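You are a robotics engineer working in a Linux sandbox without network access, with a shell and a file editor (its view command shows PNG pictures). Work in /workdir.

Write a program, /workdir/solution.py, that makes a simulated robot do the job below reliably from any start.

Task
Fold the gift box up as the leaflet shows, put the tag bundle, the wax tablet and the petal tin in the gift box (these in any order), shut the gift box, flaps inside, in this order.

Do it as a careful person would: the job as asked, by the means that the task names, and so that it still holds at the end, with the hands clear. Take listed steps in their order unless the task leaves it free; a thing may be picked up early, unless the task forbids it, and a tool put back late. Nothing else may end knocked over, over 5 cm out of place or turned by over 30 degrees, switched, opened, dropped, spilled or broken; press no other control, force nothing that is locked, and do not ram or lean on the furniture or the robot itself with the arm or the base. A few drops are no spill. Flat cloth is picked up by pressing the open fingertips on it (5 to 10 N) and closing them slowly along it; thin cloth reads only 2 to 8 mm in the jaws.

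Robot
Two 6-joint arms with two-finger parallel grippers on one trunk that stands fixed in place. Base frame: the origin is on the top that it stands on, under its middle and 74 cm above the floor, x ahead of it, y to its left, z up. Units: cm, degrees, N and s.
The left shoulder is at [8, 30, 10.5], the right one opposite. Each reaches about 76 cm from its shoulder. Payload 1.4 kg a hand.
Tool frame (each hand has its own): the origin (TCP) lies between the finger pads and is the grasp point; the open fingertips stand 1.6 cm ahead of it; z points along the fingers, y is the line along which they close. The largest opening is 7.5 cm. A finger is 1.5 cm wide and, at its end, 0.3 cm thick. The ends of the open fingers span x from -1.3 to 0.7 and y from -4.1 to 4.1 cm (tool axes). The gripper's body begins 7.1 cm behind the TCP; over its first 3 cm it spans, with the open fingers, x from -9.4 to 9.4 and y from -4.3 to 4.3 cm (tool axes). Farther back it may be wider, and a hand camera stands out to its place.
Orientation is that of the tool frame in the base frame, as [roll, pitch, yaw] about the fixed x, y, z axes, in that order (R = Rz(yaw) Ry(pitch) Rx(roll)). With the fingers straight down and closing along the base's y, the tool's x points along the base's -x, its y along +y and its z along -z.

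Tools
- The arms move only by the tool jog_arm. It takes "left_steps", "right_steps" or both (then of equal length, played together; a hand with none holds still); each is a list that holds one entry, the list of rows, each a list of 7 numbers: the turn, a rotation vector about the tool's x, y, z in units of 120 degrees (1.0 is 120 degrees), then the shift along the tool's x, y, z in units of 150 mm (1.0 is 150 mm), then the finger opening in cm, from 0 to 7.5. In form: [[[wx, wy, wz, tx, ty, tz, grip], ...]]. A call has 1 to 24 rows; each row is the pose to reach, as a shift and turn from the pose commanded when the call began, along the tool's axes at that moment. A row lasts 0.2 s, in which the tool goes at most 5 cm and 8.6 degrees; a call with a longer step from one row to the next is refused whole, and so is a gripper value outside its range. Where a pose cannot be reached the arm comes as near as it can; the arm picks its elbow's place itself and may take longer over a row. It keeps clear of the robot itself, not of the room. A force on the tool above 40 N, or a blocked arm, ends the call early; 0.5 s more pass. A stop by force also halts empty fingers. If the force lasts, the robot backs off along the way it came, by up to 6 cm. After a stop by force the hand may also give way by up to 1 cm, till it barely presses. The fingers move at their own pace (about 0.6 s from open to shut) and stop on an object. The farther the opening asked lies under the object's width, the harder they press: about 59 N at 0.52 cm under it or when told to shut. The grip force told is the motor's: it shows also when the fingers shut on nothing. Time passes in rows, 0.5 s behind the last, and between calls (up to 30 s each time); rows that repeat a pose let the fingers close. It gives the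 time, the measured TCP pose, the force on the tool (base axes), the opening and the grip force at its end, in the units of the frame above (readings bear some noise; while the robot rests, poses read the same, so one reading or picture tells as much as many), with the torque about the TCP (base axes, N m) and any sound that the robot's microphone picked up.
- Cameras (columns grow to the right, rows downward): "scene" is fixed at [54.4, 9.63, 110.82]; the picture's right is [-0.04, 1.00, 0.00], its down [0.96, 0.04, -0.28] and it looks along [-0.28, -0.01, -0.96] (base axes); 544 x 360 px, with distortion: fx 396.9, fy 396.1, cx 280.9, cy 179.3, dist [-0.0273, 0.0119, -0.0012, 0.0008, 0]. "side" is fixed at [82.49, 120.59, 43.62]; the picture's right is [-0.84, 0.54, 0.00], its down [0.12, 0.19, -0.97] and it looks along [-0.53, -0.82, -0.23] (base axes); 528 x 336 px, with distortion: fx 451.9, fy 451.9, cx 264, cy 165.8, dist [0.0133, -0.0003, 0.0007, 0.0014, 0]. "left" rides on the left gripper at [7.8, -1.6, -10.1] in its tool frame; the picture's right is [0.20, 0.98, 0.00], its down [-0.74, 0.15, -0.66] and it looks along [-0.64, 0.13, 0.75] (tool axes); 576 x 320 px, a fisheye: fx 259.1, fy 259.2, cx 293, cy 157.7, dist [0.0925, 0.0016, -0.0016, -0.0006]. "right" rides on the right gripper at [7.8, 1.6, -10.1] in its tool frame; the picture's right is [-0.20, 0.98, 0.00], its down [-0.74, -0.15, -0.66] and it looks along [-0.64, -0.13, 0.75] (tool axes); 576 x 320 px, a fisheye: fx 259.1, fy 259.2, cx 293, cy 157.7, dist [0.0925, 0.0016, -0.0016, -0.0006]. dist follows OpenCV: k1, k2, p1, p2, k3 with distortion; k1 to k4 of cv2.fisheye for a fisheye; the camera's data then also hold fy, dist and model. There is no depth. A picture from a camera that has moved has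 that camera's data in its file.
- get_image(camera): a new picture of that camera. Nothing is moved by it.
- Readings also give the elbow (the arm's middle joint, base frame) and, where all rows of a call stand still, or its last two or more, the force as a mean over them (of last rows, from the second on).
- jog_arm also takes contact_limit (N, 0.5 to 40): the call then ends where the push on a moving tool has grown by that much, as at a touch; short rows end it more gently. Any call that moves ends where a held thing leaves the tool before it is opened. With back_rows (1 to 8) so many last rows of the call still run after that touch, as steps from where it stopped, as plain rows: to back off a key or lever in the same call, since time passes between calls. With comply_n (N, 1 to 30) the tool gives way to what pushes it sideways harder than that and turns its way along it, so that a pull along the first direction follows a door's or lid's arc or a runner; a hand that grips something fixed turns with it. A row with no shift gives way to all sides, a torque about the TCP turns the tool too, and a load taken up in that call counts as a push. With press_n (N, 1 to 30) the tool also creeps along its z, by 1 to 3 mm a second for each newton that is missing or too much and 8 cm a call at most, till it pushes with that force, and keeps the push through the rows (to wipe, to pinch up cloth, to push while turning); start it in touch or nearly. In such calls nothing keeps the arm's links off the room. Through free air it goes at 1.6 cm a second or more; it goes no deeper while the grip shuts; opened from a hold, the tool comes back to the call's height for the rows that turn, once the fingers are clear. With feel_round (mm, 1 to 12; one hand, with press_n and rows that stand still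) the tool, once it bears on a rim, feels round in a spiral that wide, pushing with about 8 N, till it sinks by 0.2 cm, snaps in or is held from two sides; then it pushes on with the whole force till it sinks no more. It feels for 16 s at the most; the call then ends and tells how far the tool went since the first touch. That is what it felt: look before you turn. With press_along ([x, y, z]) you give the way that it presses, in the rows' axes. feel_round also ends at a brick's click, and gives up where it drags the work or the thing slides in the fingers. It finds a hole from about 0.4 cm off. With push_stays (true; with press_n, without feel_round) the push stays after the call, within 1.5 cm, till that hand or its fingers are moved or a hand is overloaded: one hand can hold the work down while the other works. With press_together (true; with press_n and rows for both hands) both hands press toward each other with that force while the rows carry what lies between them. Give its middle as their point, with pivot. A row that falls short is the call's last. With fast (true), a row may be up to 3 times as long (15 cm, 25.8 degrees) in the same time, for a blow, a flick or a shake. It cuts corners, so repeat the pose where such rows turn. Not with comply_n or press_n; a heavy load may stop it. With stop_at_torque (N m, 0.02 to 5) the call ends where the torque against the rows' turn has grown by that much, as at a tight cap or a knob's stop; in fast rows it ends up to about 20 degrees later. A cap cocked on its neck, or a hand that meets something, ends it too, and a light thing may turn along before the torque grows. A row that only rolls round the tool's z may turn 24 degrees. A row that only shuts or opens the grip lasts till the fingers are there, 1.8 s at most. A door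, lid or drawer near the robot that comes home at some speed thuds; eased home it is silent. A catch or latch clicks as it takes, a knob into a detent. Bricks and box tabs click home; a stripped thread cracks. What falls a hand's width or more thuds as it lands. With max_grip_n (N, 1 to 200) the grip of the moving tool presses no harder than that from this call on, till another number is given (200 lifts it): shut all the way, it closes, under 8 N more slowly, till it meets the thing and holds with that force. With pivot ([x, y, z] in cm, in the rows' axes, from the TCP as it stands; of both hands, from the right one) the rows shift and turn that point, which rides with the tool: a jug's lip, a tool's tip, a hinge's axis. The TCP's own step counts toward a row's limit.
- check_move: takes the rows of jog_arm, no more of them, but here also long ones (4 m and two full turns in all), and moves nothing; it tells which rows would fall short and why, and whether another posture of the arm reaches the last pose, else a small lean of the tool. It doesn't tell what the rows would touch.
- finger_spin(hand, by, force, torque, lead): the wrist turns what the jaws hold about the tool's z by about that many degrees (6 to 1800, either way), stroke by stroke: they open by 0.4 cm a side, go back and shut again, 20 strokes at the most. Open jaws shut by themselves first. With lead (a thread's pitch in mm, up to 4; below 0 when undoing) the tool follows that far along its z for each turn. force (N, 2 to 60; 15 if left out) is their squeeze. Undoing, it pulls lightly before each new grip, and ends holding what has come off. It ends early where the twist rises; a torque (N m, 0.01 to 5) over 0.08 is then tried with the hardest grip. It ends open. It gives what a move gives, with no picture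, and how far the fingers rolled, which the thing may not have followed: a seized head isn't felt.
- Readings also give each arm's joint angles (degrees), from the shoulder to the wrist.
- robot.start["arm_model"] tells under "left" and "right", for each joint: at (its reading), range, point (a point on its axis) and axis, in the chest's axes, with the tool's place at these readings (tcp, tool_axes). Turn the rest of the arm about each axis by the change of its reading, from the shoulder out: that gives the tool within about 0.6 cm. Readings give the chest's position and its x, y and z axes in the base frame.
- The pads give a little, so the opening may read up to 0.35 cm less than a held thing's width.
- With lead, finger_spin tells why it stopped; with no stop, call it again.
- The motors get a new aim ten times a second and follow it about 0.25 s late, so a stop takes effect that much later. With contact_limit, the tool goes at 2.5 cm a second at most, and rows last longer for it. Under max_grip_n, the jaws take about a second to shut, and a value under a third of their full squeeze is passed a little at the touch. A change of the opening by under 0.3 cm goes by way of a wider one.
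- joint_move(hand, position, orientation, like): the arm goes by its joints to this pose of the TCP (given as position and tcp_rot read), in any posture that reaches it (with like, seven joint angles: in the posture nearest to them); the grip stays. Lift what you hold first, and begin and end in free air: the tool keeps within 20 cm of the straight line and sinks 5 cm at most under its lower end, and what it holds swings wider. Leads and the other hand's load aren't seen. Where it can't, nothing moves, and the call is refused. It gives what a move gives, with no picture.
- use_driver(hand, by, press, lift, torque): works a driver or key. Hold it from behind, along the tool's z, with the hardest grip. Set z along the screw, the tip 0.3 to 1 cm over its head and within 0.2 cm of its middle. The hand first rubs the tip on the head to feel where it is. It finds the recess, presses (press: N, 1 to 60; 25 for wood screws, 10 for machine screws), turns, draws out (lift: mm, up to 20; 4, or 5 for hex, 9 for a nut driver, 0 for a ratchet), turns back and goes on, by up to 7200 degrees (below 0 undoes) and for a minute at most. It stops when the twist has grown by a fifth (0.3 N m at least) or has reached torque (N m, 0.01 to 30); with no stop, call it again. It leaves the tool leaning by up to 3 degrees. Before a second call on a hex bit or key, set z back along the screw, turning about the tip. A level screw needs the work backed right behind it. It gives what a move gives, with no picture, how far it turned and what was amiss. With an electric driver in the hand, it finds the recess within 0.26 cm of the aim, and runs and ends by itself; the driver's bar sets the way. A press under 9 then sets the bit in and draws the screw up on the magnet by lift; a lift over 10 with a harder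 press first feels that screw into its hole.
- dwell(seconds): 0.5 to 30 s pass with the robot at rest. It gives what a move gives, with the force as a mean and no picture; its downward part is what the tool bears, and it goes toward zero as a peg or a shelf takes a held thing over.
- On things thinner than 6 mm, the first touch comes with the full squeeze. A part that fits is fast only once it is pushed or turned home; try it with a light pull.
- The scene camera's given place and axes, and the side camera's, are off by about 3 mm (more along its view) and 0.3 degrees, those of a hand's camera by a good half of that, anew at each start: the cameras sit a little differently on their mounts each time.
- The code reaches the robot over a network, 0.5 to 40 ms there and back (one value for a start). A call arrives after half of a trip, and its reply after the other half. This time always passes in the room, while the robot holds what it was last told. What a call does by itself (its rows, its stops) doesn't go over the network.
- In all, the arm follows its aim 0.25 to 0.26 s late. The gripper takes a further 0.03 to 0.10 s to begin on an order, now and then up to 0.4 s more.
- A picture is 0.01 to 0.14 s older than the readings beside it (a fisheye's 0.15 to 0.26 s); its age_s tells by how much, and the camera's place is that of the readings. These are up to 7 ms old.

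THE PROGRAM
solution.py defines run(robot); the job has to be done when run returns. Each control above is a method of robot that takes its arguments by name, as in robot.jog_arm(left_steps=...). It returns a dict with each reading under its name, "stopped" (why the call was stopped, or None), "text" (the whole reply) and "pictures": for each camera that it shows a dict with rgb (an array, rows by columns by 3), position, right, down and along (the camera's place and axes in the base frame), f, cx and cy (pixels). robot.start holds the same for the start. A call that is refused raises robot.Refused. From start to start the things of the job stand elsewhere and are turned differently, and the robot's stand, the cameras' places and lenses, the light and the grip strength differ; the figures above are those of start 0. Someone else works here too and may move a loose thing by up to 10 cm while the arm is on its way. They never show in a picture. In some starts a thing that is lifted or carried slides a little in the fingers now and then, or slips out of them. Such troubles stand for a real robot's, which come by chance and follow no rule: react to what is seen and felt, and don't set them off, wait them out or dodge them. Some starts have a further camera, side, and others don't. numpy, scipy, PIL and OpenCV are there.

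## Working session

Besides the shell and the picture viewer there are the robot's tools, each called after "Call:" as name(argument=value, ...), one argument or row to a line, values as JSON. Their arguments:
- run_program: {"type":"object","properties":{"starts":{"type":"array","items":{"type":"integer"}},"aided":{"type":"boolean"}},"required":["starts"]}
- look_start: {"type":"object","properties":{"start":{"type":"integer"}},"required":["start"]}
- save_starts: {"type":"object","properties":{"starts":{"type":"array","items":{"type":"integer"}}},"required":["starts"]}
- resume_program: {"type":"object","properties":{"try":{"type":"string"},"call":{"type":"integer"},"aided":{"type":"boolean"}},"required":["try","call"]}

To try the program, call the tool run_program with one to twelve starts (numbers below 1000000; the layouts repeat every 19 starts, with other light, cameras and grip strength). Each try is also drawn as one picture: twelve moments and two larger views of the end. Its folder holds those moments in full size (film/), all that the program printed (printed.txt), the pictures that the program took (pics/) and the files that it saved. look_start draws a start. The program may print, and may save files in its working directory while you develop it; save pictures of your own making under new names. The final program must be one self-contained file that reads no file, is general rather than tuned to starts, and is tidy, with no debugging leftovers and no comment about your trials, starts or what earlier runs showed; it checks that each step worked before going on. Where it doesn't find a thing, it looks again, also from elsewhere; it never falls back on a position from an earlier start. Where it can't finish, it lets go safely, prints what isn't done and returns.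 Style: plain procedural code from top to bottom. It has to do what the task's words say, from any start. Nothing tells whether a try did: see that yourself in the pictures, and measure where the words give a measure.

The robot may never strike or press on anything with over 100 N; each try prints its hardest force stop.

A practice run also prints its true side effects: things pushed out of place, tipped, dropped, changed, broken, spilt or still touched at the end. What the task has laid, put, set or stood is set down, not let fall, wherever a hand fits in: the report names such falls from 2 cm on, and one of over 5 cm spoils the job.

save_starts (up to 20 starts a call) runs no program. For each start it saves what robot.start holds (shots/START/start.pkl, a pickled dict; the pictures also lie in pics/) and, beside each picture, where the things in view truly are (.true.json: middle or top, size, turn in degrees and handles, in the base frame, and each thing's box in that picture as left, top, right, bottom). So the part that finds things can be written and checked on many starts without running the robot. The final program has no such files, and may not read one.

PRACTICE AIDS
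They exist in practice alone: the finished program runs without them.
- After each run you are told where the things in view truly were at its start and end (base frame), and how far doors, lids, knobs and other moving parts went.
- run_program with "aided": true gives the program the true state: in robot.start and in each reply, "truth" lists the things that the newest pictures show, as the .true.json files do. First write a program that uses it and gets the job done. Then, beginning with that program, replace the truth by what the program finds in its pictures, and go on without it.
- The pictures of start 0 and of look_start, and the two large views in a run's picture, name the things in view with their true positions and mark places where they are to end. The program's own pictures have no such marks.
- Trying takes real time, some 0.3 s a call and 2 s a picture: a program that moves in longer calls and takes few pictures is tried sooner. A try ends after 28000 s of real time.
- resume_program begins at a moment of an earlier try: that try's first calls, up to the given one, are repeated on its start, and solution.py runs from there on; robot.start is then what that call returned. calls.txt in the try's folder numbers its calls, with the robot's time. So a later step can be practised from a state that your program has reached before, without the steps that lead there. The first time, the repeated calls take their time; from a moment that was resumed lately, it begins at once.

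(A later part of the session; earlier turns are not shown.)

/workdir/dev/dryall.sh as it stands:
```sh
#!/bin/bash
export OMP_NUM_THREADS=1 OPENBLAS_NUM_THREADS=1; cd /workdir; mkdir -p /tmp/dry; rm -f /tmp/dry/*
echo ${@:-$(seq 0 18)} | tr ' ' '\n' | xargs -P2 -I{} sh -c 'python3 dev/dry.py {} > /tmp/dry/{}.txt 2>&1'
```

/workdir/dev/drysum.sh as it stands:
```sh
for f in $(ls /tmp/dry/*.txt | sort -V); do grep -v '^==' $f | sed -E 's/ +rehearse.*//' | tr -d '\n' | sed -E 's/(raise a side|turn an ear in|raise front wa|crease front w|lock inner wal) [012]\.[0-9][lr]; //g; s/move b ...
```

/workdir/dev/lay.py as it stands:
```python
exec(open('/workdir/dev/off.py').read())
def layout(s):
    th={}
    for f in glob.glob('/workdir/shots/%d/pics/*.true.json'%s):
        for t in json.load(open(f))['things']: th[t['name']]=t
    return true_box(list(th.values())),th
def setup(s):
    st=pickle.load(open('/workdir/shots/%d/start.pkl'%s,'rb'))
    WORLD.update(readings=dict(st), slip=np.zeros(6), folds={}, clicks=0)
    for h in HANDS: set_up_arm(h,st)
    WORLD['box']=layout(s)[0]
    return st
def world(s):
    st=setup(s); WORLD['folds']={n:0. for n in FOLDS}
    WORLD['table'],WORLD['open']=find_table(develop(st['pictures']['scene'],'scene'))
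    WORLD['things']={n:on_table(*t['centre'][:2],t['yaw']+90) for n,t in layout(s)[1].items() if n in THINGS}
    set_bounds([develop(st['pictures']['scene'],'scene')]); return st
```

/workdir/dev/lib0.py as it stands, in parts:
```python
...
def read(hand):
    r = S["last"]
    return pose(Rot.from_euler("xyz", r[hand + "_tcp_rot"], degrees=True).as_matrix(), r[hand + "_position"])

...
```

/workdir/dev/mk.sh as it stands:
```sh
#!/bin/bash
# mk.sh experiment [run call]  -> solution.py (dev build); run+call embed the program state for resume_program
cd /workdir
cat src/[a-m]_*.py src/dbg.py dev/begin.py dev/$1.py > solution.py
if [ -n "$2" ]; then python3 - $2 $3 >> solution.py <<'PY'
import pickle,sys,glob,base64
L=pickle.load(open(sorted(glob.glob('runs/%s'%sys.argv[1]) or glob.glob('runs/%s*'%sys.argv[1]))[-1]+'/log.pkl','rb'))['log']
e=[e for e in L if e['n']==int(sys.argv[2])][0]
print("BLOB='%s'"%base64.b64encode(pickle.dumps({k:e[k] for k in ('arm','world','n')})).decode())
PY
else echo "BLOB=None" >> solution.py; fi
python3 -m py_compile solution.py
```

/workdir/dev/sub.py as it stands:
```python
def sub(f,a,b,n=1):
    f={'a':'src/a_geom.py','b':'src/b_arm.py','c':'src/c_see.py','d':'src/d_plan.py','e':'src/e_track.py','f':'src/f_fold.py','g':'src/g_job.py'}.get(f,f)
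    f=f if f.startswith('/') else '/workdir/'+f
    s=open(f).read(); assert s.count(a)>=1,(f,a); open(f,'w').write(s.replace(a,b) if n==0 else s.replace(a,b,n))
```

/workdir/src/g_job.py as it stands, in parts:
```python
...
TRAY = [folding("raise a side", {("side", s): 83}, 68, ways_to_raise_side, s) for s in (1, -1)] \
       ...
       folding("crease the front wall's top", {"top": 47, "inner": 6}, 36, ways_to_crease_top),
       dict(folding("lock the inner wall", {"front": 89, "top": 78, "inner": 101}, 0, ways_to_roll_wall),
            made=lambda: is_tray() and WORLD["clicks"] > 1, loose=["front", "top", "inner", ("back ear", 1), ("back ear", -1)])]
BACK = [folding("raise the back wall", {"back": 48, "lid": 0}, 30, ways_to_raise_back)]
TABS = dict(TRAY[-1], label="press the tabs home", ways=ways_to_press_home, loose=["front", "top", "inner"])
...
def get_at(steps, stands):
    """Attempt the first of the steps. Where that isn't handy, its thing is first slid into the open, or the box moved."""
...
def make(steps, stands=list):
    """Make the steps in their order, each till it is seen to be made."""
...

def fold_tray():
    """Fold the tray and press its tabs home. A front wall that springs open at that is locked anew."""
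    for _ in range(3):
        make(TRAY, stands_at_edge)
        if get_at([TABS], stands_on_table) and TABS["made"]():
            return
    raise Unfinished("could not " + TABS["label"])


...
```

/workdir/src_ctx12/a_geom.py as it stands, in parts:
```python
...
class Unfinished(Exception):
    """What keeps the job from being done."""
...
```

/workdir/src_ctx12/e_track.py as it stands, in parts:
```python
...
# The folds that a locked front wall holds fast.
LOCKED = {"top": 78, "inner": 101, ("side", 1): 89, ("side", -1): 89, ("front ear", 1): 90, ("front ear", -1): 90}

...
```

```bash
cd /workdir; python3 - <<'E'
exec(open('/workdir/dev/sub.py').read())
sub('g','''def fold_tray():
    """Fold the tray and press its tabs home. A front wall that springs open at that is locked anew."""
    for _ in range(3):
        make(TRAY, stands_at_edge)
        if get_at([TABS], stands_on_table) and TABS["made"]():
            return
    raise Unfinished("could not " + TABS["label"])
''','''def seat_tabs():
    """Press the front wall's tabs home. A wall that springs open at that is locked anew."""
    for _ in range(3):
        get_at([TABS], stands_on_table)
        if TABS["made"]():
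            break
        make(TRAY[-1:], stands_at_edge)
''')
sub('g','''        fold_tray()
        make(BACK, stands_on_table)
        fold_tray()
''','''        make(TRAY, stands_at_edge)
        seat_tabs()
        make(BACK, stands_on_table)
        seat_tabs()
''')
sub('e','''"top": 78, "inner": 101,''','''"top": 84, "inner": 95,''')
sub('g','''{"front": 89, "top": 78, "inner": 101}''','''{"front": 89, "top": 84, "inner": 95}''')
E
dev/mk.sh all; cat dev/dry.py | head -50; export OMP_NUM_THREADS=1 OPENBLAS_NUM_THREADS=1; time dev/dryall.sh 3 15; sh dev/drysum.sh; grep -h "tabs" /tmp/dry/*
```

```text
# dry run of the job against an ideal kinematic robot; every step succeeds. usage: dry.py starts...
exec(open('/workdir/dev/lay.py').read())
class R:
    calls=0
    def jog_arm(s,**k):
        r={'text':'time','stopped':None}; s.calls+=1
        for h in HANDS:
            T=chain(h,ARM[h]['aim'])[0]
            r[h+'_position']=T[:3,3]; r[h+'_tcp_rot']=Rotation.from_matrix(T[:3,:3]).as_euler('xyz',degrees=True); r[h+'_width']=ARM[h]['grip']
        return r
    dwell=jog_arm
def note(r): WORLD['readings'].update(r); return r
tell=lambda *a,**k:None
holds=lambda *a:True
look=lambda c:{'camera':c,'slack':np.zeros(6)}
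_perform=perform; LAST={}
def perform(paths):
    p=next(iter(paths.values())); LAST.clear()
    if 'thing' in p[0]: LAST[p[0]['thing']]=p[-3]['pose']@inverse(p[2]['pose'])@WORLD['things'][p[0]['thing']]
    return _perform(paths)
def observe(p,loose,before):
    if LAST: WORLD['things']={**WORLD['things'],**LAST}; LAST.clear()
    WORLD['clicks']=2*is_tray(); WORLD['folds']={k:np.float64(v+np.random.normal(0,1.5)*(k in loose)) for k,v in WORLD['folds'].items()}
    if 'back' in loose and WORLD['folds']['lid']<50: WORLD['folds']['back']=np.random.uniform(33,50)
    if 'box' in loose: move_box(WORLD['box']@on_table(*np.random.normal(0,[.35,.35,.8])))
    return True
if '-v' not in sys.argv:
    def show(label,cost,paths): print('%s %.1f%s;'%(label.replace('the ','')[:14],cost,next(iter(paths))[0] if paths else ''),end=' ',flush=True)
_approach=approach; BAD={}
def approach(step,limit):
    p=_approach(step,limit)
    if p: BAD.clear()
    else: BAD[step['label']]=step
    return p
def blame():
    print('\n  AT',WORLD['box'][:2,3],round(yaw_of(WORLD['box'])),{k[:3]:v[:2,3].round().tolist() for k,v in WORLD['things'].items()},np.round(WORLD['bounds']),WORLD['folds']['back'].round())
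    for l,step in BAD.items():
        for o in list(step['ways']())[:2]:
            h=next(iter(o)); v=list(o[h]); why('%s n%d'%(l[:12],len(v)),h,v[::1+len(v)//300],1)
    pickle.dump((ARM,{k:v for k,v in WORLD.items() if k!='robot'}),open('/tmp/dry/%d.pkl'%s,'wb'))
_reach=reach
def reach(h,g,limit=IMPOSSIBLE):
    r=_reach(h,g,limit)
    if not r: pickle.dump((ARM,{k:v for k,v in WORLD.items() if k!='robot'},h,g),open('/tmp/reach%d.pkl'%s,'wb'))
    return r
for s in [int(a) for a in sys.argv[1:] if a.isdigit()]:
    t=time.time(); world(s); WORLD['robot']=R(); retire(); print('== START',s)
    survey=lambda r:None; R.Refused=KeyboardInterrupt; run(WORLD['robot'])
    if BAD: blame()
    print('RESULT',s,'%.0fs'%(time.time()-t),WORLD['robot'].calls,flush=True)
raise a side inf;mv 1.1l; press tabs hom 0.5l; B 2.1l; press tabs hom 0.8l; W inf;mv 1.6l; W 1.4l; W inf;mv 0.5r; W 1.5l; F 2.7l; put tag 1.1r; put wax 1.2r; put petal inf; get petal 1.3l; put petal inf;mv 1.2r; put petal 1.0l; shut lid 2.3l;mv 0.5r; shut lid 0.7l; DONE RESULT 3 84s 347

raise a side inf;mv 0.6l; raise a side inf;mv 0.6l; press tabs hom 0.8l; B 1.9l; press tabs hom 1.6l; W 2.7l; W inf;mv 0.6l; W 2.7r; F inf;move tag 1.1r; mv 1.5r; F 2.0l; put tag 1.3r; put wax 1.8r; put petal inf; get petal 1.0l; put petal inf;mv 0.4r; put petal 2.1l; shut lid 0.7l; DONE RESULT 15 277s 352

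move box withi 0.6l; raise a side 0.2l; raise a side 0.6r; turn an ear in 0.6l; turn an ear in 1.9l; turn an ear in 0.6r; turn an ear in 2.1r; raise front wa 0.2l; crease front w 2.1r; lock inner wal 2.0l; press tabs hom 0.8l; raise back wal 1.9l; press tabs hom 1.6l; turn a wing in 2.7l; turn a wing in inf;    rehearse [23. -9.] -90 [0.7 1.  0.2] [0.7]
move box withi 1.1l; raise a side 1.2l; raise a side 1.6r; turn an ear in 0.4l; turn an ear in 0.6l; turn an ear in 1.8l; turn an ear in 2.7l; raise front wa 0.3l; crease front w 2.4l; lock inner wal 1.3l; press tabs hom 0.5l; raise back wal 2.1l; press tabs hom 0.8l; turn a wing in inf;    rehearse [23. -9.] -90 [] [0.7 0.6 1. ]
real	4m37.810s
user	5m57.629s
sys	0m0.320s
```

Call:
run_program(
  starts=[57,58,60,62,63,64,65,66,67,69,71,72],
  aided=true,
)

```text
start 57: the program ran to its end; ended at 1520 s after 545 calls; force stops 0; side effects: none; picture: runs/066_start57/film.png
truly, at the start (base frame, cm): gift box middle [18.3, 0.5, 0.2], turned 89.0 degrees; tag bundle middle [12.6, -19.4, 0.8], turned -97.0 degrees; gift box inside top [18.2, 0.5, 0.3], turned 89.0 degrees; wax tablet middle [27.2, -32.1, 0.8], turned 33.0 degrees; petal tin middle [31.2, 24.4, 0.9], turned -63.0 degrees; gift box right front ear middle [27.2, 11.7, 0.2], turned to -0.0 degrees (shut 90.0, open 0.0); gift box left front ear middle [26.8, -10.9, 0.2], turned to -0.0 degrees (shut 90.0, open 0.0); gift box right side middle [18.5, 11.8, 0.2], turned to 0.0 degrees (shut 90.0, open 0.0); gift box left side middle [18.1, -10.8, 0.2], turned to 0.0 degrees (shut 90.0, open 0.0); gift box inner wall middle [31.7, 0.3, 0.2], turned to 0.0 degrees (shut 90.0, open 0.0); gift box wall top middle [29.2, 0.3,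 0.2], turned to -0.0 degrees (shut 90.0, open 0.0); gift box front wall middle [26.8, 0.4, 0.2], turned to -0.0 degrees (shut 90.0, open 0.0); gift box right back ear middle [10.2, 12.0, 0.2], turned to 0.0 degrees (shut 90.0, open 0.0); gift box left back ear middle [9.8, -10.6, 0.2], turned to 0.0 degrees (shut 90.0, open 0.0); gift box back wall middle [9.9, 0.7, 0.2], turned to -0.0 degrees (shut 90.0, open 0.0); gift box right lid wing middle [1.9, 11.1, 0.2], turned to 0.0 degrees (shut 90.0, open 0.0)
truly, at the end (base frame, cm): gift box middle [23.7, -12.2, 0.2], turned 1.0 degrees; gift box inside top [23.7, -12.0, 0.3], turned 1.0 degrees; wax tablet middle [18.5, -13.6, 1.1], turned -179.0 degrees; petal tin middle [23.5, -11.8, 1.2], turned -138.0 degrees; gift box right front ear middle [30.2, -18.0, 2.3], turned to 89.5 degrees (shut 90.0, open 0.0); gift box wall top middle [23.7, -18.1, 4.5], turned to 81.4 degrees (shut 90.0, open 0.0); gift box right side middle [32.8, -12.0, 2.3], turned to 89.6 degrees (shut 90.0, open 0.0); gift box right lid wing middle [32.4, -11.6, 2.9], turned to 87.4 degrees (shut 90.0, open 0.0); gift box front wall middle [23.7, -18.4, 2.3], turned to 89.4 degrees (shut 90.0, open 0.0); gift box lid flap middle [23.7, -17.3, 2.8], turned to 86.6 degrees (shut 90.0, open 0.0); gift box inner wall middle [23.7, -17.7, 2.4], turned to 97.6 degrees (shut 90.0, open 0.0); gift box lid middle [23.6, -11.4, 4.5], turned to 92.8 degrees (shut 90.0, open 0.0); gift box right back ear middle [30.3, -6.1, 2.3], turned to 89.3 degrees (shut 90.0, open 0.0); gift box left front ear middle [17.3, -18.2, 2.3], turned to 89.5 degrees (shut 90.0, open 0.0); gift box back wall middle [23.6, -5.8, 2.3], turned to 87.0 degrees (shut 90.0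, open 0.0); gift box left lid wing middle [14.9, -11.8, 2.9], turned to 87.4 degrees (shut 90.0, open 0.0)
truly, parts that move: gift box right front ear turns from 90 (shut) to 0 (open) degrees: -0 at the start, -24 to 140 on the way, 89.5 at the end; gift box left front ear turns from 90 (shut) to 0 (open) degrees: -0 at the start, -11 to 140.5 on the way, 89.5 at the end; gift box right side turns from 90 (shut) to 0 (open) degrees: 0 at the start, 0 to 144.6 on the way, 89.6 at the end; gift box left side turns from 90 (shut) to 0 (open) degrees: 0 at the start, 0 to 139.6 on the way, 89.6 at the end; gift box inner wall turns from 90 (shut) to 0 (open) degrees: 0 at the start, -6.2 to 111.3 on the way, 97.6 at the end; gift box wall top turns from 90 (shut) to 0 (open) degrees: -0 at the start, -0 to 98.7 on the way, 81.4 at the end; gift box front wall turns from 90 (shut) to 0 (open) degrees: -0 at the start, -0.1 to 91.8 on the way, 89.4 at the end; gift box right back ear turns from 90 (shut) to 0 (open) degrees: 0 at the start, -24 to 139.1 on the way, 89.3 at the end
Done: the gift box is folded, packed and shut.
cpu 333 calls 545 time 1520

start 58: the program ran to its end; ended at 1472 s after 519 calls; force stops 0; side effects: none; picture: runs/066_start58/film.png
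truly, at the start (base frame, cm): gift box middle [17.5, -9.6, 0.2], turned 118.0 degrees; tag bundle middle [23.5, -33.3, 0.8], turned -48.0 degrees; gift box inside top [17.4, -9.7, 0.3], turned 118.0 degrees; wax tablet middle [20.0, -48.8, 0.8], turned -2.0 degrees; petal tin middle [11.4, 11.3, 0.9], turned -176.0 degrees; gift box left front ear middle [30.5, -15.4, 0.2], turned to -0.0 degrees (shut 90.0, open 0.0); gift box left side middle [22.9, -19.5, 0.2], turned to 0.0 degrees (shut 90.0, open 0.0); gift box left back ear middle [15.5, -23.5, 0.2], turned to 0.0 degrees (shut 90.0, open 0.0); gift box wall top middle [27.1, -4.4, 0.2], turned to -0.0 degrees (shut 90.0, open 0.0); gift box front wall middle [24.9, -5.6, 0.2], turned to -0.0 degrees (shut 90.0, open 0.0); gift box inner wall middle [29.3, -3.2, 0.2], turned to -0.0 degrees (shut 90.0, open 0.0); gift box right front ear middle [19.7, 4.5, 0.2], turned to -0.0 degrees (shut 90.0, open 0.0); gift box left lid wing middle [7.8, -26.5, 0.2], turned to 0.0 degrees (shut 90.0, open 0.0); gift box back wall middle [10.1, -13.6, 0.2], turned to -0.0 degrees (shut 90.0, open 0.0); gift box lid middle [3.2, -17.3, 0.2], turned to -0.0 degrees (shut 90.0, open 0.0); gift box right side middle [12.1, 0.4, 0.2], turned to 0.0 degrees (shut 90.0, open 0.0)
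truly, at the end (base frame, cm): gift box middle [23.2, 11.8, 0.2], turned -177.0 degrees; tag bundle middle [18.1, 12.3, 1.1], turned -177.0 degrees; gift box inside top [23.2, 11.6, 0.3], turned -177.0 degrees; wax tablet middle [28.2, 11.6, 1.1], turned 4.0 degrees; petal tin middle [23.5, 12.3, 1.2], turned -89.0 degrees; gift box left front ear middle [29.3, 18.0, 2.3], turned to 89.5 degrees (shut 90.0, open 0.0); gift box left lid wing middle [32.0, 11.8, 2.9], turned to 87.4 degrees (shut 90.0, open 0.0); gift box left side middle [32.3, 12.3, 2.3], turned to 89.5 degrees (shut 90.0, open 0.0); gift box wall top middle [22.9, 17.7, 4.5], turned to 78.0 degrees (shut 90.0, open 0.0); gift box front wall middle [22.8, 18.0, 2.3], turned to 89.5 degrees (shut 90.0, open 0.0); gift box lid flap middle [22.9, 16.9, 2.9], turned to 87.1 degrees (shut 90.0, open 0.0); gift box inner wall middle [22.9, 17.3, 2.5], turned to 100.9 degrees (shut 90.0, open 0.0); gift box lid middle [23.2, 11.1, 4.5], turned to 92.3 degrees (shut 90.0, open 0.0); gift box left back ear middle [30.2, 6.2, 2.3], turned to 89.3 degrees (shut 90.0, open 0.0); gift box right front ear middle [16.4, 17.4, 2.3], turned to 89.5 degrees (shut 90.0, open 0.0); gift box back wall middle [23.5, 5.4, 2.3], turned to 86.9 degrees (shut 90.0, open 0.0)
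truly, parts that move: gift box left front ear turns from 90 (shut) to 0 (open) degrees: -0 at the start, -10.9 to 140 on the way, 89.5 at the end; gift box left side turns from 90 (shut) to 0 (open) degrees: 0 at the start, 0 to 139.6 on the way, 89.5 at the end; gift box left back ear turns from 90 (shut) to 0 (open) degrees: 0 at the start, -10.9 to 140 on the way, 89.3 at the end; gift box wall top turns from 90 (shut) to 0 (open) degrees: -0 at the start, -0 to 98.6 on the way, 78 at the end; gift box front wall turns from 90 (shut) to 0 (open) degrees: -0 at the start, -0.2 to 91.8 on the way, 89.5 at the end; gift box inner wall turns from 90 (shut) to 0 (open) degrees: -0 at the start, -0.5 to 111.1 on the way, 100.9 at the end; gift box right front ear turns from 90 (shut) to 0 (open) degrees: -0 at the start, -11.6 to 140.6 on the way, 89.5 at the end; gift box left lid wing turns from 90 (shut) to 0 (open) degrees: 0 at the start, 0 to 142.9 on the way, 87.4 at the end
Done: the gift box is folded, packed and shut.
cpu 374 calls 519 time 1472

start 60: the program ran to its end; ended at 1837 s after 673 calls; force stops 1, the hardest at 40 N; side effects: none; picture: runs/066_start60/film.png
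truly, at the start (base frame, cm): gift box middle [22.0, 4.6, 0.2], turned 158.0 degrees; tag bundle middle [36.6, -23.2, 0.8], turned -82.0 degrees; gift box inside top [21.9, 4.4, 0.3], turned 158.0 degrees; wax tablet middle [38.6, -10.6, 0.8], turned 169.0 degrees; petal tin middle [2.1, 13.9, 0.9], turned 138.0 degrees; gift box inner wall middle [26.9, 17.0, 0.2], turned to -0.0 degrees (shut 90.0, open 0.0); gift box left lid wing middle [25.4, -14.6, 0.2], turned to 0.0 degrees (shut 90.0, open 0.0); gift box wall top middle [26.0, 14.7, 0.2], turned to -0.0 degrees (shut 90.0, open 0.0); gift box left front ear middle [35.6, 8.4, 0.2], turned to -0.0 degrees (shut 90.0, open 0.0); gift box front wall middle [25.1, 12.4, 0.2], turned to -0.0 degrees (shut 90.0, open 0.0); gift box left back ear middle [29.3, -7.3, 0.2], turned to 0.0 degrees (shut 90.0, open 0.0); gift box right front ear middle [14.7, 16.8, 0.2], turned to -0.0 degrees (shut 90.0, open 0.0); gift box lid flap middle [13.1, -17.5, 0.2], turned to 0.0 degrees (shut 90.0, open 0.0); gift box lid middle [15.9, -10.6, 0.2], turned to -0.0 degrees (shut 90.0, open 0.0); gift box left side middle [32.5, 0.4, 0.2], turned to 0.0 degrees (shut 90.0, open 0.0); gift box back wall middle [18.8, -3.2, 0.2], turned to -0.0 degrees (shut 90.0, open 0.0)
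truly, at the end (base frame, cm): gift box middle [23.8, -12.0, 0.2], turned 0.0 degrees; tag bundle middle [28.3, -12.5, 1.1], turned 1.0 degrees; gift box inside top [23.8, -11.8, 0.3], turned 0.0 degrees; wax tablet middle [18.3, -11.5, 1.1], turned 179.0 degrees; petal tin middle [23.4, -12.0, 1.2], turned -150.0 degrees; gift box right front ear middle [30.3, -17.9, 2.3], turned to 89.6 degrees (shut 90.0, open 0.0); gift box wall top middle [23.8, -17.9, 4.5], turned to 78.6 degrees (shut 90.0, open 0.0); gift box right side middle [33.0, -12.0, 2.3], turned to 89.7 degrees (shut 90.0, open 0.0); gift box right lid wing middle [32.6, -11.5, 2.9], turned to 87.5 degrees (shut 90.0, open 0.0); gift box front wall middle [23.8, -18.3, 2.3], turned to 89.4 degrees (shut 90.0, open 0.0); gift box inner wall middle [23.8, -17.6, 2.5], turned to 100.2 degrees (shut 90.0, open 0.0); gift box lid flap middle [23.8, -17.1, 2.8], turned to 86.9 degrees (shut 90.0, open 0.0); gift box lid middle [23.8, -11.3, 4.5], turned to 92.5 degrees (shut 90.0, open 0.0); gift box right back ear middle [30.6, -6.0, 2.3], turned to 89.3 degrees (shut 90.0, open 0.0); gift box left front ear middle [17.4, -17.9, 2.3], turned to 89.5 degrees (shut 90.0, open 0.0); gift box back wall middle [23.8, -5.6, 2.3], turned to 87.0 degrees (shut 90.0, open 0.0)
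truly, parts that move: gift box inner wall turns from 90 (shut) to 0 (open) degrees: -0 at the start, -0.7 to 111 on the way, 100.2 at the end; gift box left lid wing turns from 90 (shut) to 0 (open) degrees: 0 at the start, 0 to 142.2 on the way, 87.5 at the end; gift box wall top turns from 90 (shut) to 0 (open) degrees: -0 at the start, -0 to 98.5 on the way, 78.6 at the end; gift box left front ear turns from 90 (shut) to 0 (open) degrees: -0 at the start, -23.3 to 134.7 on the way, 89.5 at the end; gift box front wall turns from 90 (shut) to 0 (open) degrees: -0 at the start, -7.4 to 91.8 on the way, 89.4 at the end; gift box left back ear turns from 90 (shut) to 0 (open) degrees: 0 at the start, -23.3 to 140.2 on the way, 89.3 at the end; gift box right front ear turns from 90 (shut) to 0 (open) degrees: -0 at the start, -13.3 to 140 on the way, 89.6 at the end; gift box lid flap turns from 90 (shut) to 0 (open) degrees: 0 at the start, -2.8 to 126.4 on the way, 86.9 at the end
Done: the gift box is folded, packed and shut.
cpu 505 calls 673 time 1837

start 62: the program ran to its end; ended at 1545 s after 546 calls; force stops 0; side effects: none; picture: runs/066_start62/film.png
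truly, at the start (base frame, cm): gift box middle [18.8, 7.8, 0.2], turned 93.0 degrees; tag bundle middle [0.9, -14.5, 0.8], turned -157.0 degrees; gift box inside top [18.6, 7.8, 0.3], turned 93.0 degrees; wax tablet middle [25.7, -12.2, 0.8], turned 90.0 degrees; petal tin middle [24.8, 28.4, 0.9], turned 87.0 degrees; gift box right front ear middle [26.9, 19.4, 0.2], turned to -0.0 degrees (shut 90.0, open 0.0); gift box inner wall middle [32.1, 8.3, 0.2], turned to -0.0 degrees (shut 90.0, open 0.0); gift box wall top middle [29.7, 8.2, 0.2], turned to -0.0 degrees (shut 90.0, open 0.0); gift box right side middle [18.3, 19.1, 0.2], turned to 0.0 degrees (shut 90.0, open 0.0); gift box front wall middle [27.2, 8.1, 0.2], turned to -0.0 degrees (shut 90.0, open 0.0); gift box left front ear middle [27.9, -3.1, 0.2], turned to -0.0 degrees (shut 90.0, open 0.0); gift box right back ear middle [9.9, 18.7, 0.2], turned to 0.0 degrees (shut 90.0, open 0.0); gift box left side middle [19.3, -3.5, 0.2], turned to 0.0 degrees (shut 90.0, open 0.0); gift box back wall middle [10.3, 7.4, 0.2], turned to -0.0 degrees (shut 90.0, open 0.0); gift box left back ear middle [10.9, -3.9, 0.2], turned to 0.0 degrees (shut 90.0, open 0.0); gift box right lid wing middle [1.7, 17.3, 0.2], turned to 0.0 degrees (shut 90.0, open 0.0)
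truly, at the end (base frame, cm): gift box middle [23.1, -10.6, 0.2], turned 0.0 degrees; tag bundle middle [27.8, -11.3, 1.1], turned 2.0 degrees; gift box inside top [23.1, -10.4, 0.3], turned 0.0 degrees; wax tablet middle [17.7, -11.0, 1.1], turned 179.0 degrees; petal tin middle [23.0, -10.0, 1.2], turned -2.0 degrees; gift box right front ear middle [29.6, -16.5, 2.3], turned to 89.5 degrees (shut 90.0, open 0.0); gift box wall top middle [23.1, -16.6, 4.5], turned to 80.9 degrees (shut 90.0, open 0.0); gift box right side middle [32.3, -10.6, 2.3], turned to 89.7 degrees (shut 90.0, open 0.0); gift box right lid wing middle [31.9, -10.1, 2.7], turned to 87.5 degrees (shut 90.0, open 0.0); gift box front wall middle [23.1, -16.9, 2.3], turned to 89.4 degrees (shut 90.0, open 0.0); gift box inner wall middle [23.1, -16.2, 2.4], turned to 98.0 degrees (shut 90.0, open 0.0); gift box lid flap middle [23.1, -15.7, 2.4], turned to 85.5 degrees (shut 90.0, open 0.0); gift box lid middle [23.1, -9.9, 4.3], turned to 94.1 degrees (shut 90.0, open 0.0); gift box left front ear middle [16.7, -16.5, 2.3], turned to 89.5 degrees (shut 90.0, open 0.0); gift box right back ear middle [29.8, -4.7, 2.3], turned to 89.3 degrees (shut 90.0, open 0.0); gift box back wall middle [23.1, -4.2, 2.3], turned to 87.4 degrees (shut 90.0, open 0.0)
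truly, parts that move: gift box right front ear turns from 90 (shut) to 0 (open) degrees: -0 at the start, -10.7 to 140 on the way, 89.5 at the end; gift box inner wall turns from 90 (shut) to 0 (open) degrees: -0 at the start, -1.9 to 111.1 on the way, 98 at the end; gift box wall top turns from 90 (shut) to 0 (open) degrees: -0 at the start, -0 to 98.9 on the way, 80.9 at the end; gift box right side turns from 90 (shut) to 0 (open) degrees: 0 at the start, 0 to 139.5 on the way, 89.7 at the end; gift box front wall turns from 90 (shut) to 0 (open) degrees: -0 at the start, -0.1 to 92.9 on the way, 89.4 at the end; gift box left front ear turns from 90 (shut) to 0 (open) degrees: -0 at the start, -10.5 to 140.4 on the way, 89.5 at the end; gift box right back ear turns from 90 (shut) to 0 (open) degrees: 0 at the start, -10.7 to 139.9 on the way, 89.3 at the end; gift box left side turns from 90 (shut) to 0 (open) degrees: 0 at the start, 0 to 139.4 on the way, 89.7 at the end
Done: the gift box is folded, packed and shut.
cpu 360 calls 546 time 1545

start 63: the program ran to its end; ended at 1061 s after 419 calls; force stops 0; side effects: none; picture: runs/066_start63/film.png
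truly, at the start (base frame, cm): gift box middle [18.5, -9.0, 0.2], turned 89.0 degrees; tag bundle middle [24.5, -36.4, 0.8], turned -45.0 degrees; gift box inside top [18.3, -9.0, 0.3], turned 89.0 degrees; wax tablet middle [17.9, -48.0, 0.8], turned -111.0 degrees; petal tin middle [17.5, 13.9, 0.9], turned -156.0 degrees; gift box left front ear middle [26.8, -20.5, 0.2], turned to -0.0 degrees (shut 90.0, open 0.0); gift box inner wall middle [31.8, -9.3, 0.2], turned to -0.0 degrees (shut 90.0, open 0.0); gift box wall top middle [29.4, -9.3, 0.2], turned to -0.0 degrees (shut 90.0, open 0.0); gift box left side middle [18.2, -20.3, 0.2], turned to 0.0 degrees (shut 90.0, open 0.0); gift box front wall middle [26.9, -9.2, 0.2], turned to -0.0 degrees (shut 90.0, open 0.0); gift box right front ear middle [27.3, 2.1, 0.2], turned to -0.0 degrees (shut 90.0, open 0.0); gift box left back ear middle [9.8, -20.1, 0.2], turned to 0.0 degrees (shut 90.0, open 0.0); gift box right side middle [18.7, 2.3, 0.2], turned to 0.0 degrees (shut 90.0, open 0.0); gift box back wall middle [10.0, -8.8, 0.2], turned to -0.0 degrees (shut 90.0, open 0.0); gift box left lid wing middle [1.6, -18.9, 0.2], turned to 0.0 degrees (shut 90.0, open 0.0); gift box right back ear middle [10.4, 2.5, 0.2], turned to 0.0 degrees (shut 90.0, open 0.0)
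truly, at the end (base frame, cm): gift box middle [29.9, -0.3, 0.2], turned 92.0 degrees; tag bundle middle [24.5, -36.4, 0.8], turned -45.0 degrees; gift box inside top [29.8, -0.3, 0.3], turned 92.0 degrees; wax tablet middle [17.9, -48.0, 0.8], turned -111.0 degrees; petal tin middle [23.8, 20.2, 0.9], turned -111.0 degrees; gift box left side middle [30.3, -9.7, 2.3], turned to 83.1 degrees (shut 90.0, open 0.0); gift box right front ear middle [35.9, 6.7, 2.6], turned to 83.3 degrees (shut 90.0, open 0.0); gift box right side middle [29.5, 9.1, 2.3], turned to 83.7 degrees (shut 90.0, open 0.0); gift box left front ear middle [36.4, -6.7, 2.6], turned to 83.4 degrees (shut 90.0, open 0.0); gift box left back ear middle [24.0, -7.5, 2.6], turned to 82.8 degrees (shut 90.0, open 0.0); gift box inner wall middle [37.3, 0.0, 5.6], turned to 68.1 degrees (shut 90.0, open 0.0); gift box right back ear middle [23.4, 6.5, 2.5], turned to 82.0 degrees (shut 90.0, open 0.0); gift box wall top middle [38.9, 0.1, 3.9], turned to 20.3 degrees (shut 90.0, open 0.0); gift box front wall middle [37.5, 0.1, 1.9], turned to 53.1 degrees (shut 90.0, open 0.0); gift box left lid wing middle [13.8, -11.2, 0.2], turned to 0.3 degrees (shut 90.0, open 0.0); gift box right lid wing middle [12.9, 9.3, 0.2], turned to 0.4 degrees (shut 90.0, open 0.0)
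truly, parts that move: gift box left front ear turns from 90 (shut) to 0 (open) degrees: -0 at the start, -11.6 to 140 on the way, 83.4 at the end; gift box inner wall turns from 90 (shut) to 0 (open) degrees: -0 at the start, -1.7 to 124.8 on the way, 68.1 at the end; gift box wall top turns from 90 (shut) to 0 (open) degrees: -0 at the start, -1.8 to 80.4 on the way, 20.3 at the end; gift box left side turns from 90 (shut) to 0 (open) degrees: 0 at the start, 0 to 139.9 on the way, 83.1 at the end; gift box front wall turns from 90 (shut) to 0 (open) degrees: -0 at the start, -0.2 to 92.7 on the way, 53.1 at the end; gift box right front ear turns from 90 (shut) to 0 (open) degrees: -0 at the start, -15.1 to 139.8 on the way, 83.3 at the end; gift box left back ear turns from 90 (shut) to 0 (open) degrees: 0 at the start, -11.6 to 140.1 on the way, 82.8 at the end; gift box right side turns from 90 (shut) to 0 (open) degrees: 0 at the start, 0 to 141.6 on the way, 83.7 at the end
Not done: could not lock the inner wall.
cpu 288 calls 419 time 1061

start 64: the program ran to its end; ended at 1657 s after 608 calls; force stops 0; side effects: none; picture: runs/066_start64/film.png
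truly, at the start (base frame, cm): gift box middle [20.1, -8.2, 0.2], turned 94.0 degrees; tag bundle middle [2.4, -47.6, 0.8], turned 89.0 degrees; gift box inside top [19.9, -8.2, 0.3], turned 94.0 degrees; wax tablet middle [18.2, -39.2, 0.8], turned -31.0 degrees; petal tin middle [16.9, 18.8, 0.9], turned 73.0 degrees; gift box left front ear middle [29.5, -18.8, 0.2], turned to -0.0 degrees (shut 90.0, open 0.0); gift box left side middle [20.8, -19.4, 0.2], turned to 0.0 degrees (shut 90.0, open 0.0); gift box inner wall middle [33.4, -7.2, 0.2], turned to -0.0 degrees (shut 90.0, open 0.0); gift box wall top middle [30.9, -7.4, 0.2], turned to -0.0 degrees (shut 90.0, open 0.0); gift box front wall middle [28.5, -7.6, 0.2], turned to -0.0 degrees (shut 90.0, open 0.0); gift box right front ear middle [27.9, 3.7, 0.2], turned to -0.0 degrees (shut 90.0, open 0.0); gift box left back ear middle [12.5, -20.0, 0.2], turned to 0.0 degrees (shut 90.0, open 0.0); gift box right side middle [19.3, 3.1, 0.2], turned to 0.0 degrees (shut 90.0, open 0.0); gift box back wall middle [11.7, -8.7, 0.2], turned to -0.0 degrees (shut 90.0, open 0.0); gift box left lid wing middle [4.2, -19.6, 0.2], turned to 0.0 degrees (shut 90.0, open 0.0); gift box right back ear middle [10.9, 2.5, 0.2], turned to 0.0 degrees (shut 90.0, open 0.0)
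truly, at the end (base frame, cm): gift box middle [23.5, -10.4, 0.2], turned 0.0 degrees; tag bundle middle [28.2, -11.7, 1.1], turned 179.0 degrees; gift box inside top [23.5, -10.3, 0.3], turned 0.0 degrees; wax tablet middle [18.3, -12.0, 1.1], turned 1.0 degrees; gift box right front ear middle [30.0, -16.4, 2.4], turned to 89.5 degrees (shut 90.0, open 0.0); gift box wall top middle [23.5, -16.4, 4.5], turned to 81.0 degrees (shut 90.0, open 0.0); gift box right lid wing middle [32.3, -10.0, 3.5], turned to 87.1 degrees (shut 90.0, open 0.0); gift box lid flap middle [23.5, -15.5, 3.9], turned to 90.1 degrees (shut 90.0, open 0.0); gift box right side middle [32.7, -10.4, 2.3], turned to 88.9 degrees (shut 90.0, open 0.0); gift box front wall middle [23.5, -16.7, 2.3], turned to 89.4 degrees (shut 90.0, open 0.0); gift box inner wall middle [23.5, -16.0, 2.4], turned to 97.9 degrees (shut 90.0, open 0.0); gift box lid middle [23.5, -9.6, 5.0], turned to 87.5 degrees (shut 90.0, open 0.0); gift box left front ear middle [17.1, -16.4, 2.4], turned to 89.5 degrees (shut 90.0, open 0.0); gift box right back ear middle [30.3, -4.5, 2.3], turned to 89.2 degrees (shut 90.0, open 0.0); gift box back wall middle [23.5, -4.0, 2.3], turned to 86.5 degrees (shut 90.0, open 0.0); gift box left lid wing middle [14.7, -10.1, 3.5], turned to 87.0 degrees (shut 90.0, open 0.0)
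truly, parts that move: gift box left front ear turns from 90 (shut) to 0 (open) degrees: -0 at the start, -13.7 to 140.1 on the way, 89.5 at the end; gift box left side turns from 90 (shut) to 0 (open) degrees: 0 at the start, 0 to 140.9 on the way, 88.7 at the end; gift box inner wall turns from 90 (shut) to 0 (open) degrees: -0 at the start, -1.3 to 111.5 on the way, 97.9 at the end; gift box wall top turns from 90 (shut) to 0 (open) degrees: -0 at the start, -0 to 98.8 on the way, 81 at the end; gift box front wall turns from 90 (shut) to 0 (open) degrees: -0 at the start, -0.1 to 91.8 on the way, 89.4 at the end; gift box right front ear turns from 90 (shut) to 0 (open) degrees: -0 at the start, -25.6 to 140.4 on the way, 89.5 at the end; gift box left back ear turns from 90 (shut) to 0 (open) degrees: 0 at the start, -13.7 to 139.8 on the way, 89.2 at the end; gift box right side turns from 90 (shut) to 0 (open) degrees: 0 at the start, 0 to 145.1 on the way, 88.9 at the end
Done: the gift box is folded, packed and shut.
cpu 370 calls 608 time 1656

start 65: the program ran to its end; ended at 1483 s after 510 calls; force stops 0; side effects: none; picture: runs/066_start65/film.png
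truly, at the start (base frame, cm): gift box middle [13.7, -2.4, 0.2], turned 91.0 degrees; tag bundle middle [21.2, -39.0, 0.8], turned -84.0 degrees; gift box inside top [13.5, -2.4, 0.3], turned 91.0 degrees; wax tablet middle [13.3, -50.4, 0.8], turned 143.0 degrees; petal tin middle [22.0, 17.7, 0.9], turned 31.0 degrees; gift box left front ear middle [22.4, -13.6, 0.2], turned to -0.0 degrees (shut 90.0, open 0.0); gift box right front ear middle [22.2, 9.0, 0.2], turned to -0.0 degrees (shut 90.0, open 0.0); gift box inner wall middle [27.0, -2.2, 0.2], turned to 0.0 degrees (shut 90.0, open 0.0); gift box left side middle [13.8, -13.7, 0.2], turned to 0.0 degrees (shut 90.0, open 0.0); gift box wall top middle [24.6, -2.2, 0.2], turned to -0.0 degrees (shut 90.0, open 0.0); gift box front wall middle [22.1, -2.3, 0.2], turned to -0.0 degrees (shut 90.0, open 0.0); gift box right side middle [13.6, 9.0, 0.2], turned to 0.0 degrees (shut 90.0, open 0.0); gift box left back ear middle [5.5, -13.7, 0.2], turned to 0.0 degrees (shut 90.0, open 0.0); gift box right back ear middle [5.2, 8.8, 0.2], turned to 0.0 degrees (shut 90.0, open 0.0)
truly, at the end (base frame, cm): gift box middle [22.0, -13.6, 0.2], turned -14.0 degrees; tag bundle middle [26.4, -16.0, 1.1], turned -14.0 degrees; petal tin middle [21.6, -13.4, 1.2], turned 170.0 degrees; gift box right front ear middle [26.9, -20.9, 2.4], turned to 89.5 degrees (shut 90.0, open 0.0); gift box right lid wing middle [30.6, -15.3, 3.4], turned to 87.1 degrees (shut 90.0, open 0.0); gift box right side middle [30.9, -15.7, 2.3], turned to 88.8 degrees (shut 90.0, open 0.0); gift box wall top middle [20.6, -19.3, 4.5], turned to 84.4 degrees (shut 90.0, open 0.0); gift box lid flap middle [20.8, -18.5, 3.8],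 turned to 89.8 degrees (shut 90.0, open 0.0); gift box front wall middle [20.5, -19.7, 2.3], turned to 89.3 degrees (shut 90.0, open 0.0); gift box inner wall middle [20.7, -19.0, 2.4], turned to 94.6 degrees (shut 90.0, open 0.0); gift box right back ear middle [30.0, -9.4, 2.3], turned to 89.2 degrees (shut 90.0, open 0.0); gift box lid middle [22.2, -12.8, 5.0], turned to 88.2 degrees (shut 90.0, open 0.0); gift box back wall middle [23.5, -7.3, 2.3], turned to 86.6 degrees (shut 90.0, open 0.0); gift box left front ear middle [14.3, -17.8, 2.4], turned to 89.5 degrees (shut 90.0, open 0.0); gift box left lid wing middle [13.6, -11.1, 3.4], turned to 87.1 degrees (shut 90.0, open 0.0); gift box left side middle [13.1, -11.4, 2.3], turned to 88.8 degrees (shut 90.0, open 0.0)
truly, parts that move: gift box left front ear turns from 90 (shut) to 0 (open) degrees: -0 at the start, -13.5 to 140.1 on the way, 89.5 at the end; gift box right front ear turns from 90 (shut) to 0 (open) degrees: -0 at the start, -20.2 to 139.8 on the way, 89.5 at the end; gift box inner wall turns from 90 (shut) to 0 (open) degrees: 0 at the start, -1.6 to 109.6 on the way, 94.6 at the end; gift box left side turns from 90 (shut) to 0 (open) degrees: 0 at the start, 0 to 140.8 on the way, 88.8 at the end; gift box wall top turns from 90 (shut) to 0 (open) degrees: -0 at the start, -0 to 99 on the way, 84.4 at the end; gift box front wall turns from 90 (shut) to 0 (open) degrees: -0 at the start, -0.2 to 92.1 on the way, 89.3 at the end; gift box right side turns from 90 (shut) to 0 (open) degrees: 0 at the start, 0 to 143.2 on the way, 88.8 at the end; gift box left back ear turns from 90 (shut) to 0 (open) degrees: 0 at the start, -13.5 to 139.5 on the way, 89.2 at the end
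Done: the gift box is folded, packed and shut.
cpu 326 calls 510 time 1483

start 66: the program ran to its end; ended at 1529 s after 550 calls; force stops 0; side effects: none; picture: runs/066_start66/film.png
truly, at the start (base frame, cm): gift box middle [21.7, 11.9, 0.2], turned 88.0 degrees; tag bundle middle [7.4, -9.7, 0.8], turned 78.0 degrees; gift box inside top [21.5, 11.9, 0.3], turned 88.0 degrees; wax tablet middle [24.8, -31.4, 0.8], turned -44.0 degrees; petal tin middle [23.5, 33.1, 0.9], turned -59.0 degrees; gift box right front ear middle [30.7, 22.9, 0.2], turned to -0.0 degrees (shut 90.0, open 0.0); gift box inner wall middle [35.0, 11.4, 0.2], turned to -0.0 degrees (shut 90.0, open 0.0); gift box right side middle [22.1, 23.2, 0.2], turned to 0.0 degrees (shut 90.0, open 0.0); gift box wall top middle [32.6, 11.5, 0.2], turned to -0.0 degrees (shut 90.0, open 0.0); gift box front wall middle [30.1, 11.6, 0.2], turned to -0.0 degrees (shut 90.0, open 0.0); gift box right back ear middle [13.7, 23.5, 0.2], turned to 0.0 degrees (shut 90.0, open 0.0); gift box left front ear middle [29.8, 0.3, 0.2], turned to -0.0 degrees (shut 90.0, open 0.0); gift box back wall middle [13.2, 12.2, 0.2], turned to -0.0 degrees (shut 90.0, open 0.0); gift box left side middle [21.2, 0.6, 0.2], turned to 0.0 degrees (shut 90.0, open 0.0); gift box right lid wing middle [5.5, 22.8, 0.2], turned to 0.0 degrees (shut 90.0, open 0.0); gift box lid middle [5.3, 12.5, 0.2], turned to -0.0 degrees (shut 90.0, open 0.0)
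truly, at the end (base frame, cm): gift box middle [23.8, -13.2, 0.2], turned 3.0 degrees; tag bundle middle [28.4, -14.0, 1.1], turned -177.0 degrees; gift box inside top [23.8, -13.0, 0.3], turned 3.0 degrees; wax tablet middle [18.7, -13.7, 1.1], turned 3.0 degrees; petal tin middle [23.4, -12.5, 1.2], turned -161.0 degrees; gift box right front ear middle [30.5, -18.8, 2.3], turned to 89.6 degrees (shut 90.0, open 0.0); gift box wall top middle [24.1, -19.2, 4.6], turned to 73.6 degrees (shut 90.0, open 0.0); gift box right side middle [32.9, -12.8, 2.3], turned to 89.7 degrees (shut 90.0, open 0.0); gift box right lid wing middle [32.5, -12.3, 2.9], turned to 87.5 degrees (shut 90.0, open 0.0); gift box front wall middle [24.1, -19.5, 2.3], turned to 89.6 degrees (shut 90.0, open 0.0); gift box inner wall middle [24.0, -18.8, 2.5], turned to 105.1 degrees (shut 90.0, open 0.0); gift box lid flap middle [24.0, -18.3, 2.7], turned to 86.5 degrees (shut 90.0, open 0.0); gift box lid middle [23.7, -12.5, 4.5], turned to 93.0 degrees (shut 90.0, open 0.0); gift box right back ear middle [30.2, -7.0, 2.3], turned to 89.3 degrees (shut 90.0, open 0.0); gift box left front ear middle [17.6, -19.5, 2.3], turned to 89.6 degrees (shut 90.0, open 0.0); gift box back wall middle [23.5, -6.9, 2.3], turned to 87.0 degrees (shut 90.0, open 0.0)
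truly, parts that move: gift box right front ear turns from 90 (shut) to 0 (open) degrees: -0 at the start, -9.3 to 140.1 on the way, 89.6 at the end; gift box inner wall turns from 90 (shut) to 0 (open) degrees: -0 at the start, -2.3 to 109.8 on the way, 105.1 at the end; gift box right side turns from 90 (shut) to 0 (open) degrees: 0 at the start, 0 to 138.8 on the way, 89.7 at the end; gift box wall top turns from 90 (shut) to 0 (open) degrees: -0 at the start, -0 to 96.7 on the way, 73.6 at the end; gift box front wall turns from 90 (shut) to 0 (open) degrees: -0 at the start, -0.2 to 93.6 on the way, 89.6 at the end; gift box right back ear turns from 90 (shut) to 0 (open) degrees: 0 at the start, -9.3 to 139.7 on the way, 89.3 at the end; gift box left front ear turns from 90 (shut) to 0 (open) degrees: -0 at the start, -12.7 to 140.4 on the way, 89.6 at the end; gift box back wall turns from 90 (shut) to 0 (open) degrees: -0 at the start, -5.6 to 90.8 on the way, 87 at the end
Done: the gift box is folded, packed and shut.
cpu 400 calls 550 time 1529

start 67: the program ran to its end; ended at 1611 s after 577 calls; force stops 0; side effects: none; picture: runs/066_start67/film.png
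truly, at the start (base frame, cm): gift box middle [18.2, -4.7, 0.2], turned 71.0 degrees; tag bundle middle [12.7, -56.0, 0.8], turned 37.0 degrees; gift box inside top [18.1, -4.7, 0.3], turned 71.0 degrees; wax tablet middle [1.8, -46.6, 0.8], turned 150.0 degrees; petal tin middle [21.9, 14.7, 0.9], turned -68.0 degrees; gift box left front ear middle [22.7, -18.2, 0.2], turned to -0.0 degrees (shut 90.0, open 0.0); gift box inner wall middle [30.8, -9.1, 0.2], turned to -0.0 degrees (shut 90.0, open 0.0); gift box wall top middle [28.5, -8.3, 0.2], turned to -0.0 degrees (shut 90.0, open 0.0); gift box front wall middle [26.2, -7.5, 0.2], turned to -0.0 degrees (shut 90.0, open 0.0); gift box right front ear middle [30.1, 3.1, 0.2], turned to -0.0 degrees (shut 90.0, open 0.0); gift box left side middle [14.5, -15.4, 0.2], turned to 0.0 degrees (shut 90.0, open 0.0); gift box right side middle [22.0, 6.0, 0.2], turned to 0.0 degrees (shut 90.0, open 0.0); gift box right back ear middle [14.0, 8.7, 0.2], turned to 0.0 degrees (shut 90.0, open 0.0); gift box left back ear middle [6.6, -12.6, 0.2], turned to 0.0 degrees (shut 90.0, open 0.0); gift box right lid wing middle [5.9, 10.4, 0.2], turned to 0.0 degrees (shut 90.0, open 0.0); gift box back wall middle [10.3, -2.0, 0.2], turned to -0.0 degrees (shut 90.0, open 0.0)
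truly, at the end (base frame, cm): gift box middle [22.9, -11.7, 0.2], turned 0.0 degrees; tag bundle middle [27.1, -13.0, 1.1], turned 178.0 degrees; gift box inside top [22.9, -11.5, 0.3], turned 0.0 degrees; wax tablet middle [17.4, -13.0, 1.1], turned 179.0 degrees; petal tin middle [22.4, -11.2, 1.2], turned -75.0 degrees; gift box right front ear middle [29.4, -17.6, 2.3], turned to 89.5 degrees (shut 90.0, open 0.0); gift box right lid wing middle [31.7, -11.3, 3.5], turned to 87.3 degrees (shut 90.0, open 0.0); gift box wall top middle [22.9, -17.7, 4.5], turned to 88.8 degrees (shut 90.0, open 0.0); gift box right side middle [32.1, -11.7, 2.3], turned to 89.5 degrees (shut 90.0, open 0.0); gift box lid flap middle [22.9, -16.8, 3.9], turned to 90.0 degrees (shut 90.0, open 0.0); gift box front wall middle [22.9, -18.0, 2.3], turned to 89.3 degrees (shut 90.0, open 0.0); gift box inner wall middle [22.9, -17.3, 2.4], turned to 90.3 degrees (shut 90.0, open 0.0); gift box lid middle [22.9, -10.9, 5.0], turned to 87.8 degrees (shut 90.0, open 0.0); gift box right back ear middle [29.6, -5.7, 2.3], turned to 89.3 degrees (shut 90.0, open 0.0); gift box left front ear middle [16.4, -17.6, 2.3], turned to 89.5 degrees (shut 90.0, open 0.0); gift box back wall middle [22.9, -5.3, 2.3], turned to 86.5 degrees (shut 90.0, open 0.0)
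truly, parts that move: gift box left front ear turns from 90 (shut) to 0 (open) degrees: -0 at the start, -5.5 to 140.4 on the way, 89.5 at the end; gift box inner wall turns from 90 (shut) to 0 (open) degrees: -0 at the start, -1.5 to 112 on the way, 90.3 at the end; gift box wall top turns from 90 (shut) to 0 (open) degrees: -0 at the start, -0 to 98.7 on the way, 88.8 at the end; gift box front wall turns from 90 (shut) to 0 (open) degrees: -0 at the start, -0.1 to 92.4 on the way, 89.3 at the end; gift box right front ear turns from 90 (shut) to 0 (open) degrees: -0 at the start, -18.3 to 140.4 on the way, 89.5 at the end; gift box left side turns from 90 (shut) to 0 (open) degrees: 0 at the start, 0 to 137 on the way, 89.3 at the end; gift box right side turns from 90 (shut) to 0 (open) degrees: 0 at the start, 0 to 142.5 on the way, 89.5 at the end; gift box right back ear turns from 90 (shut) to 0 (open) degrees: 0 at the start, -18.2 to 139.7 on the way, 89.3 at the end
Done: the gift box is folded, packed and shut.
cpu 383 calls 577 time 1611

start 69: the program ran to its end; ended at 1078 s after 398 calls; force stops 2, the hardest at 40 N; side effects: none; picture: runs/066_start69/film.png
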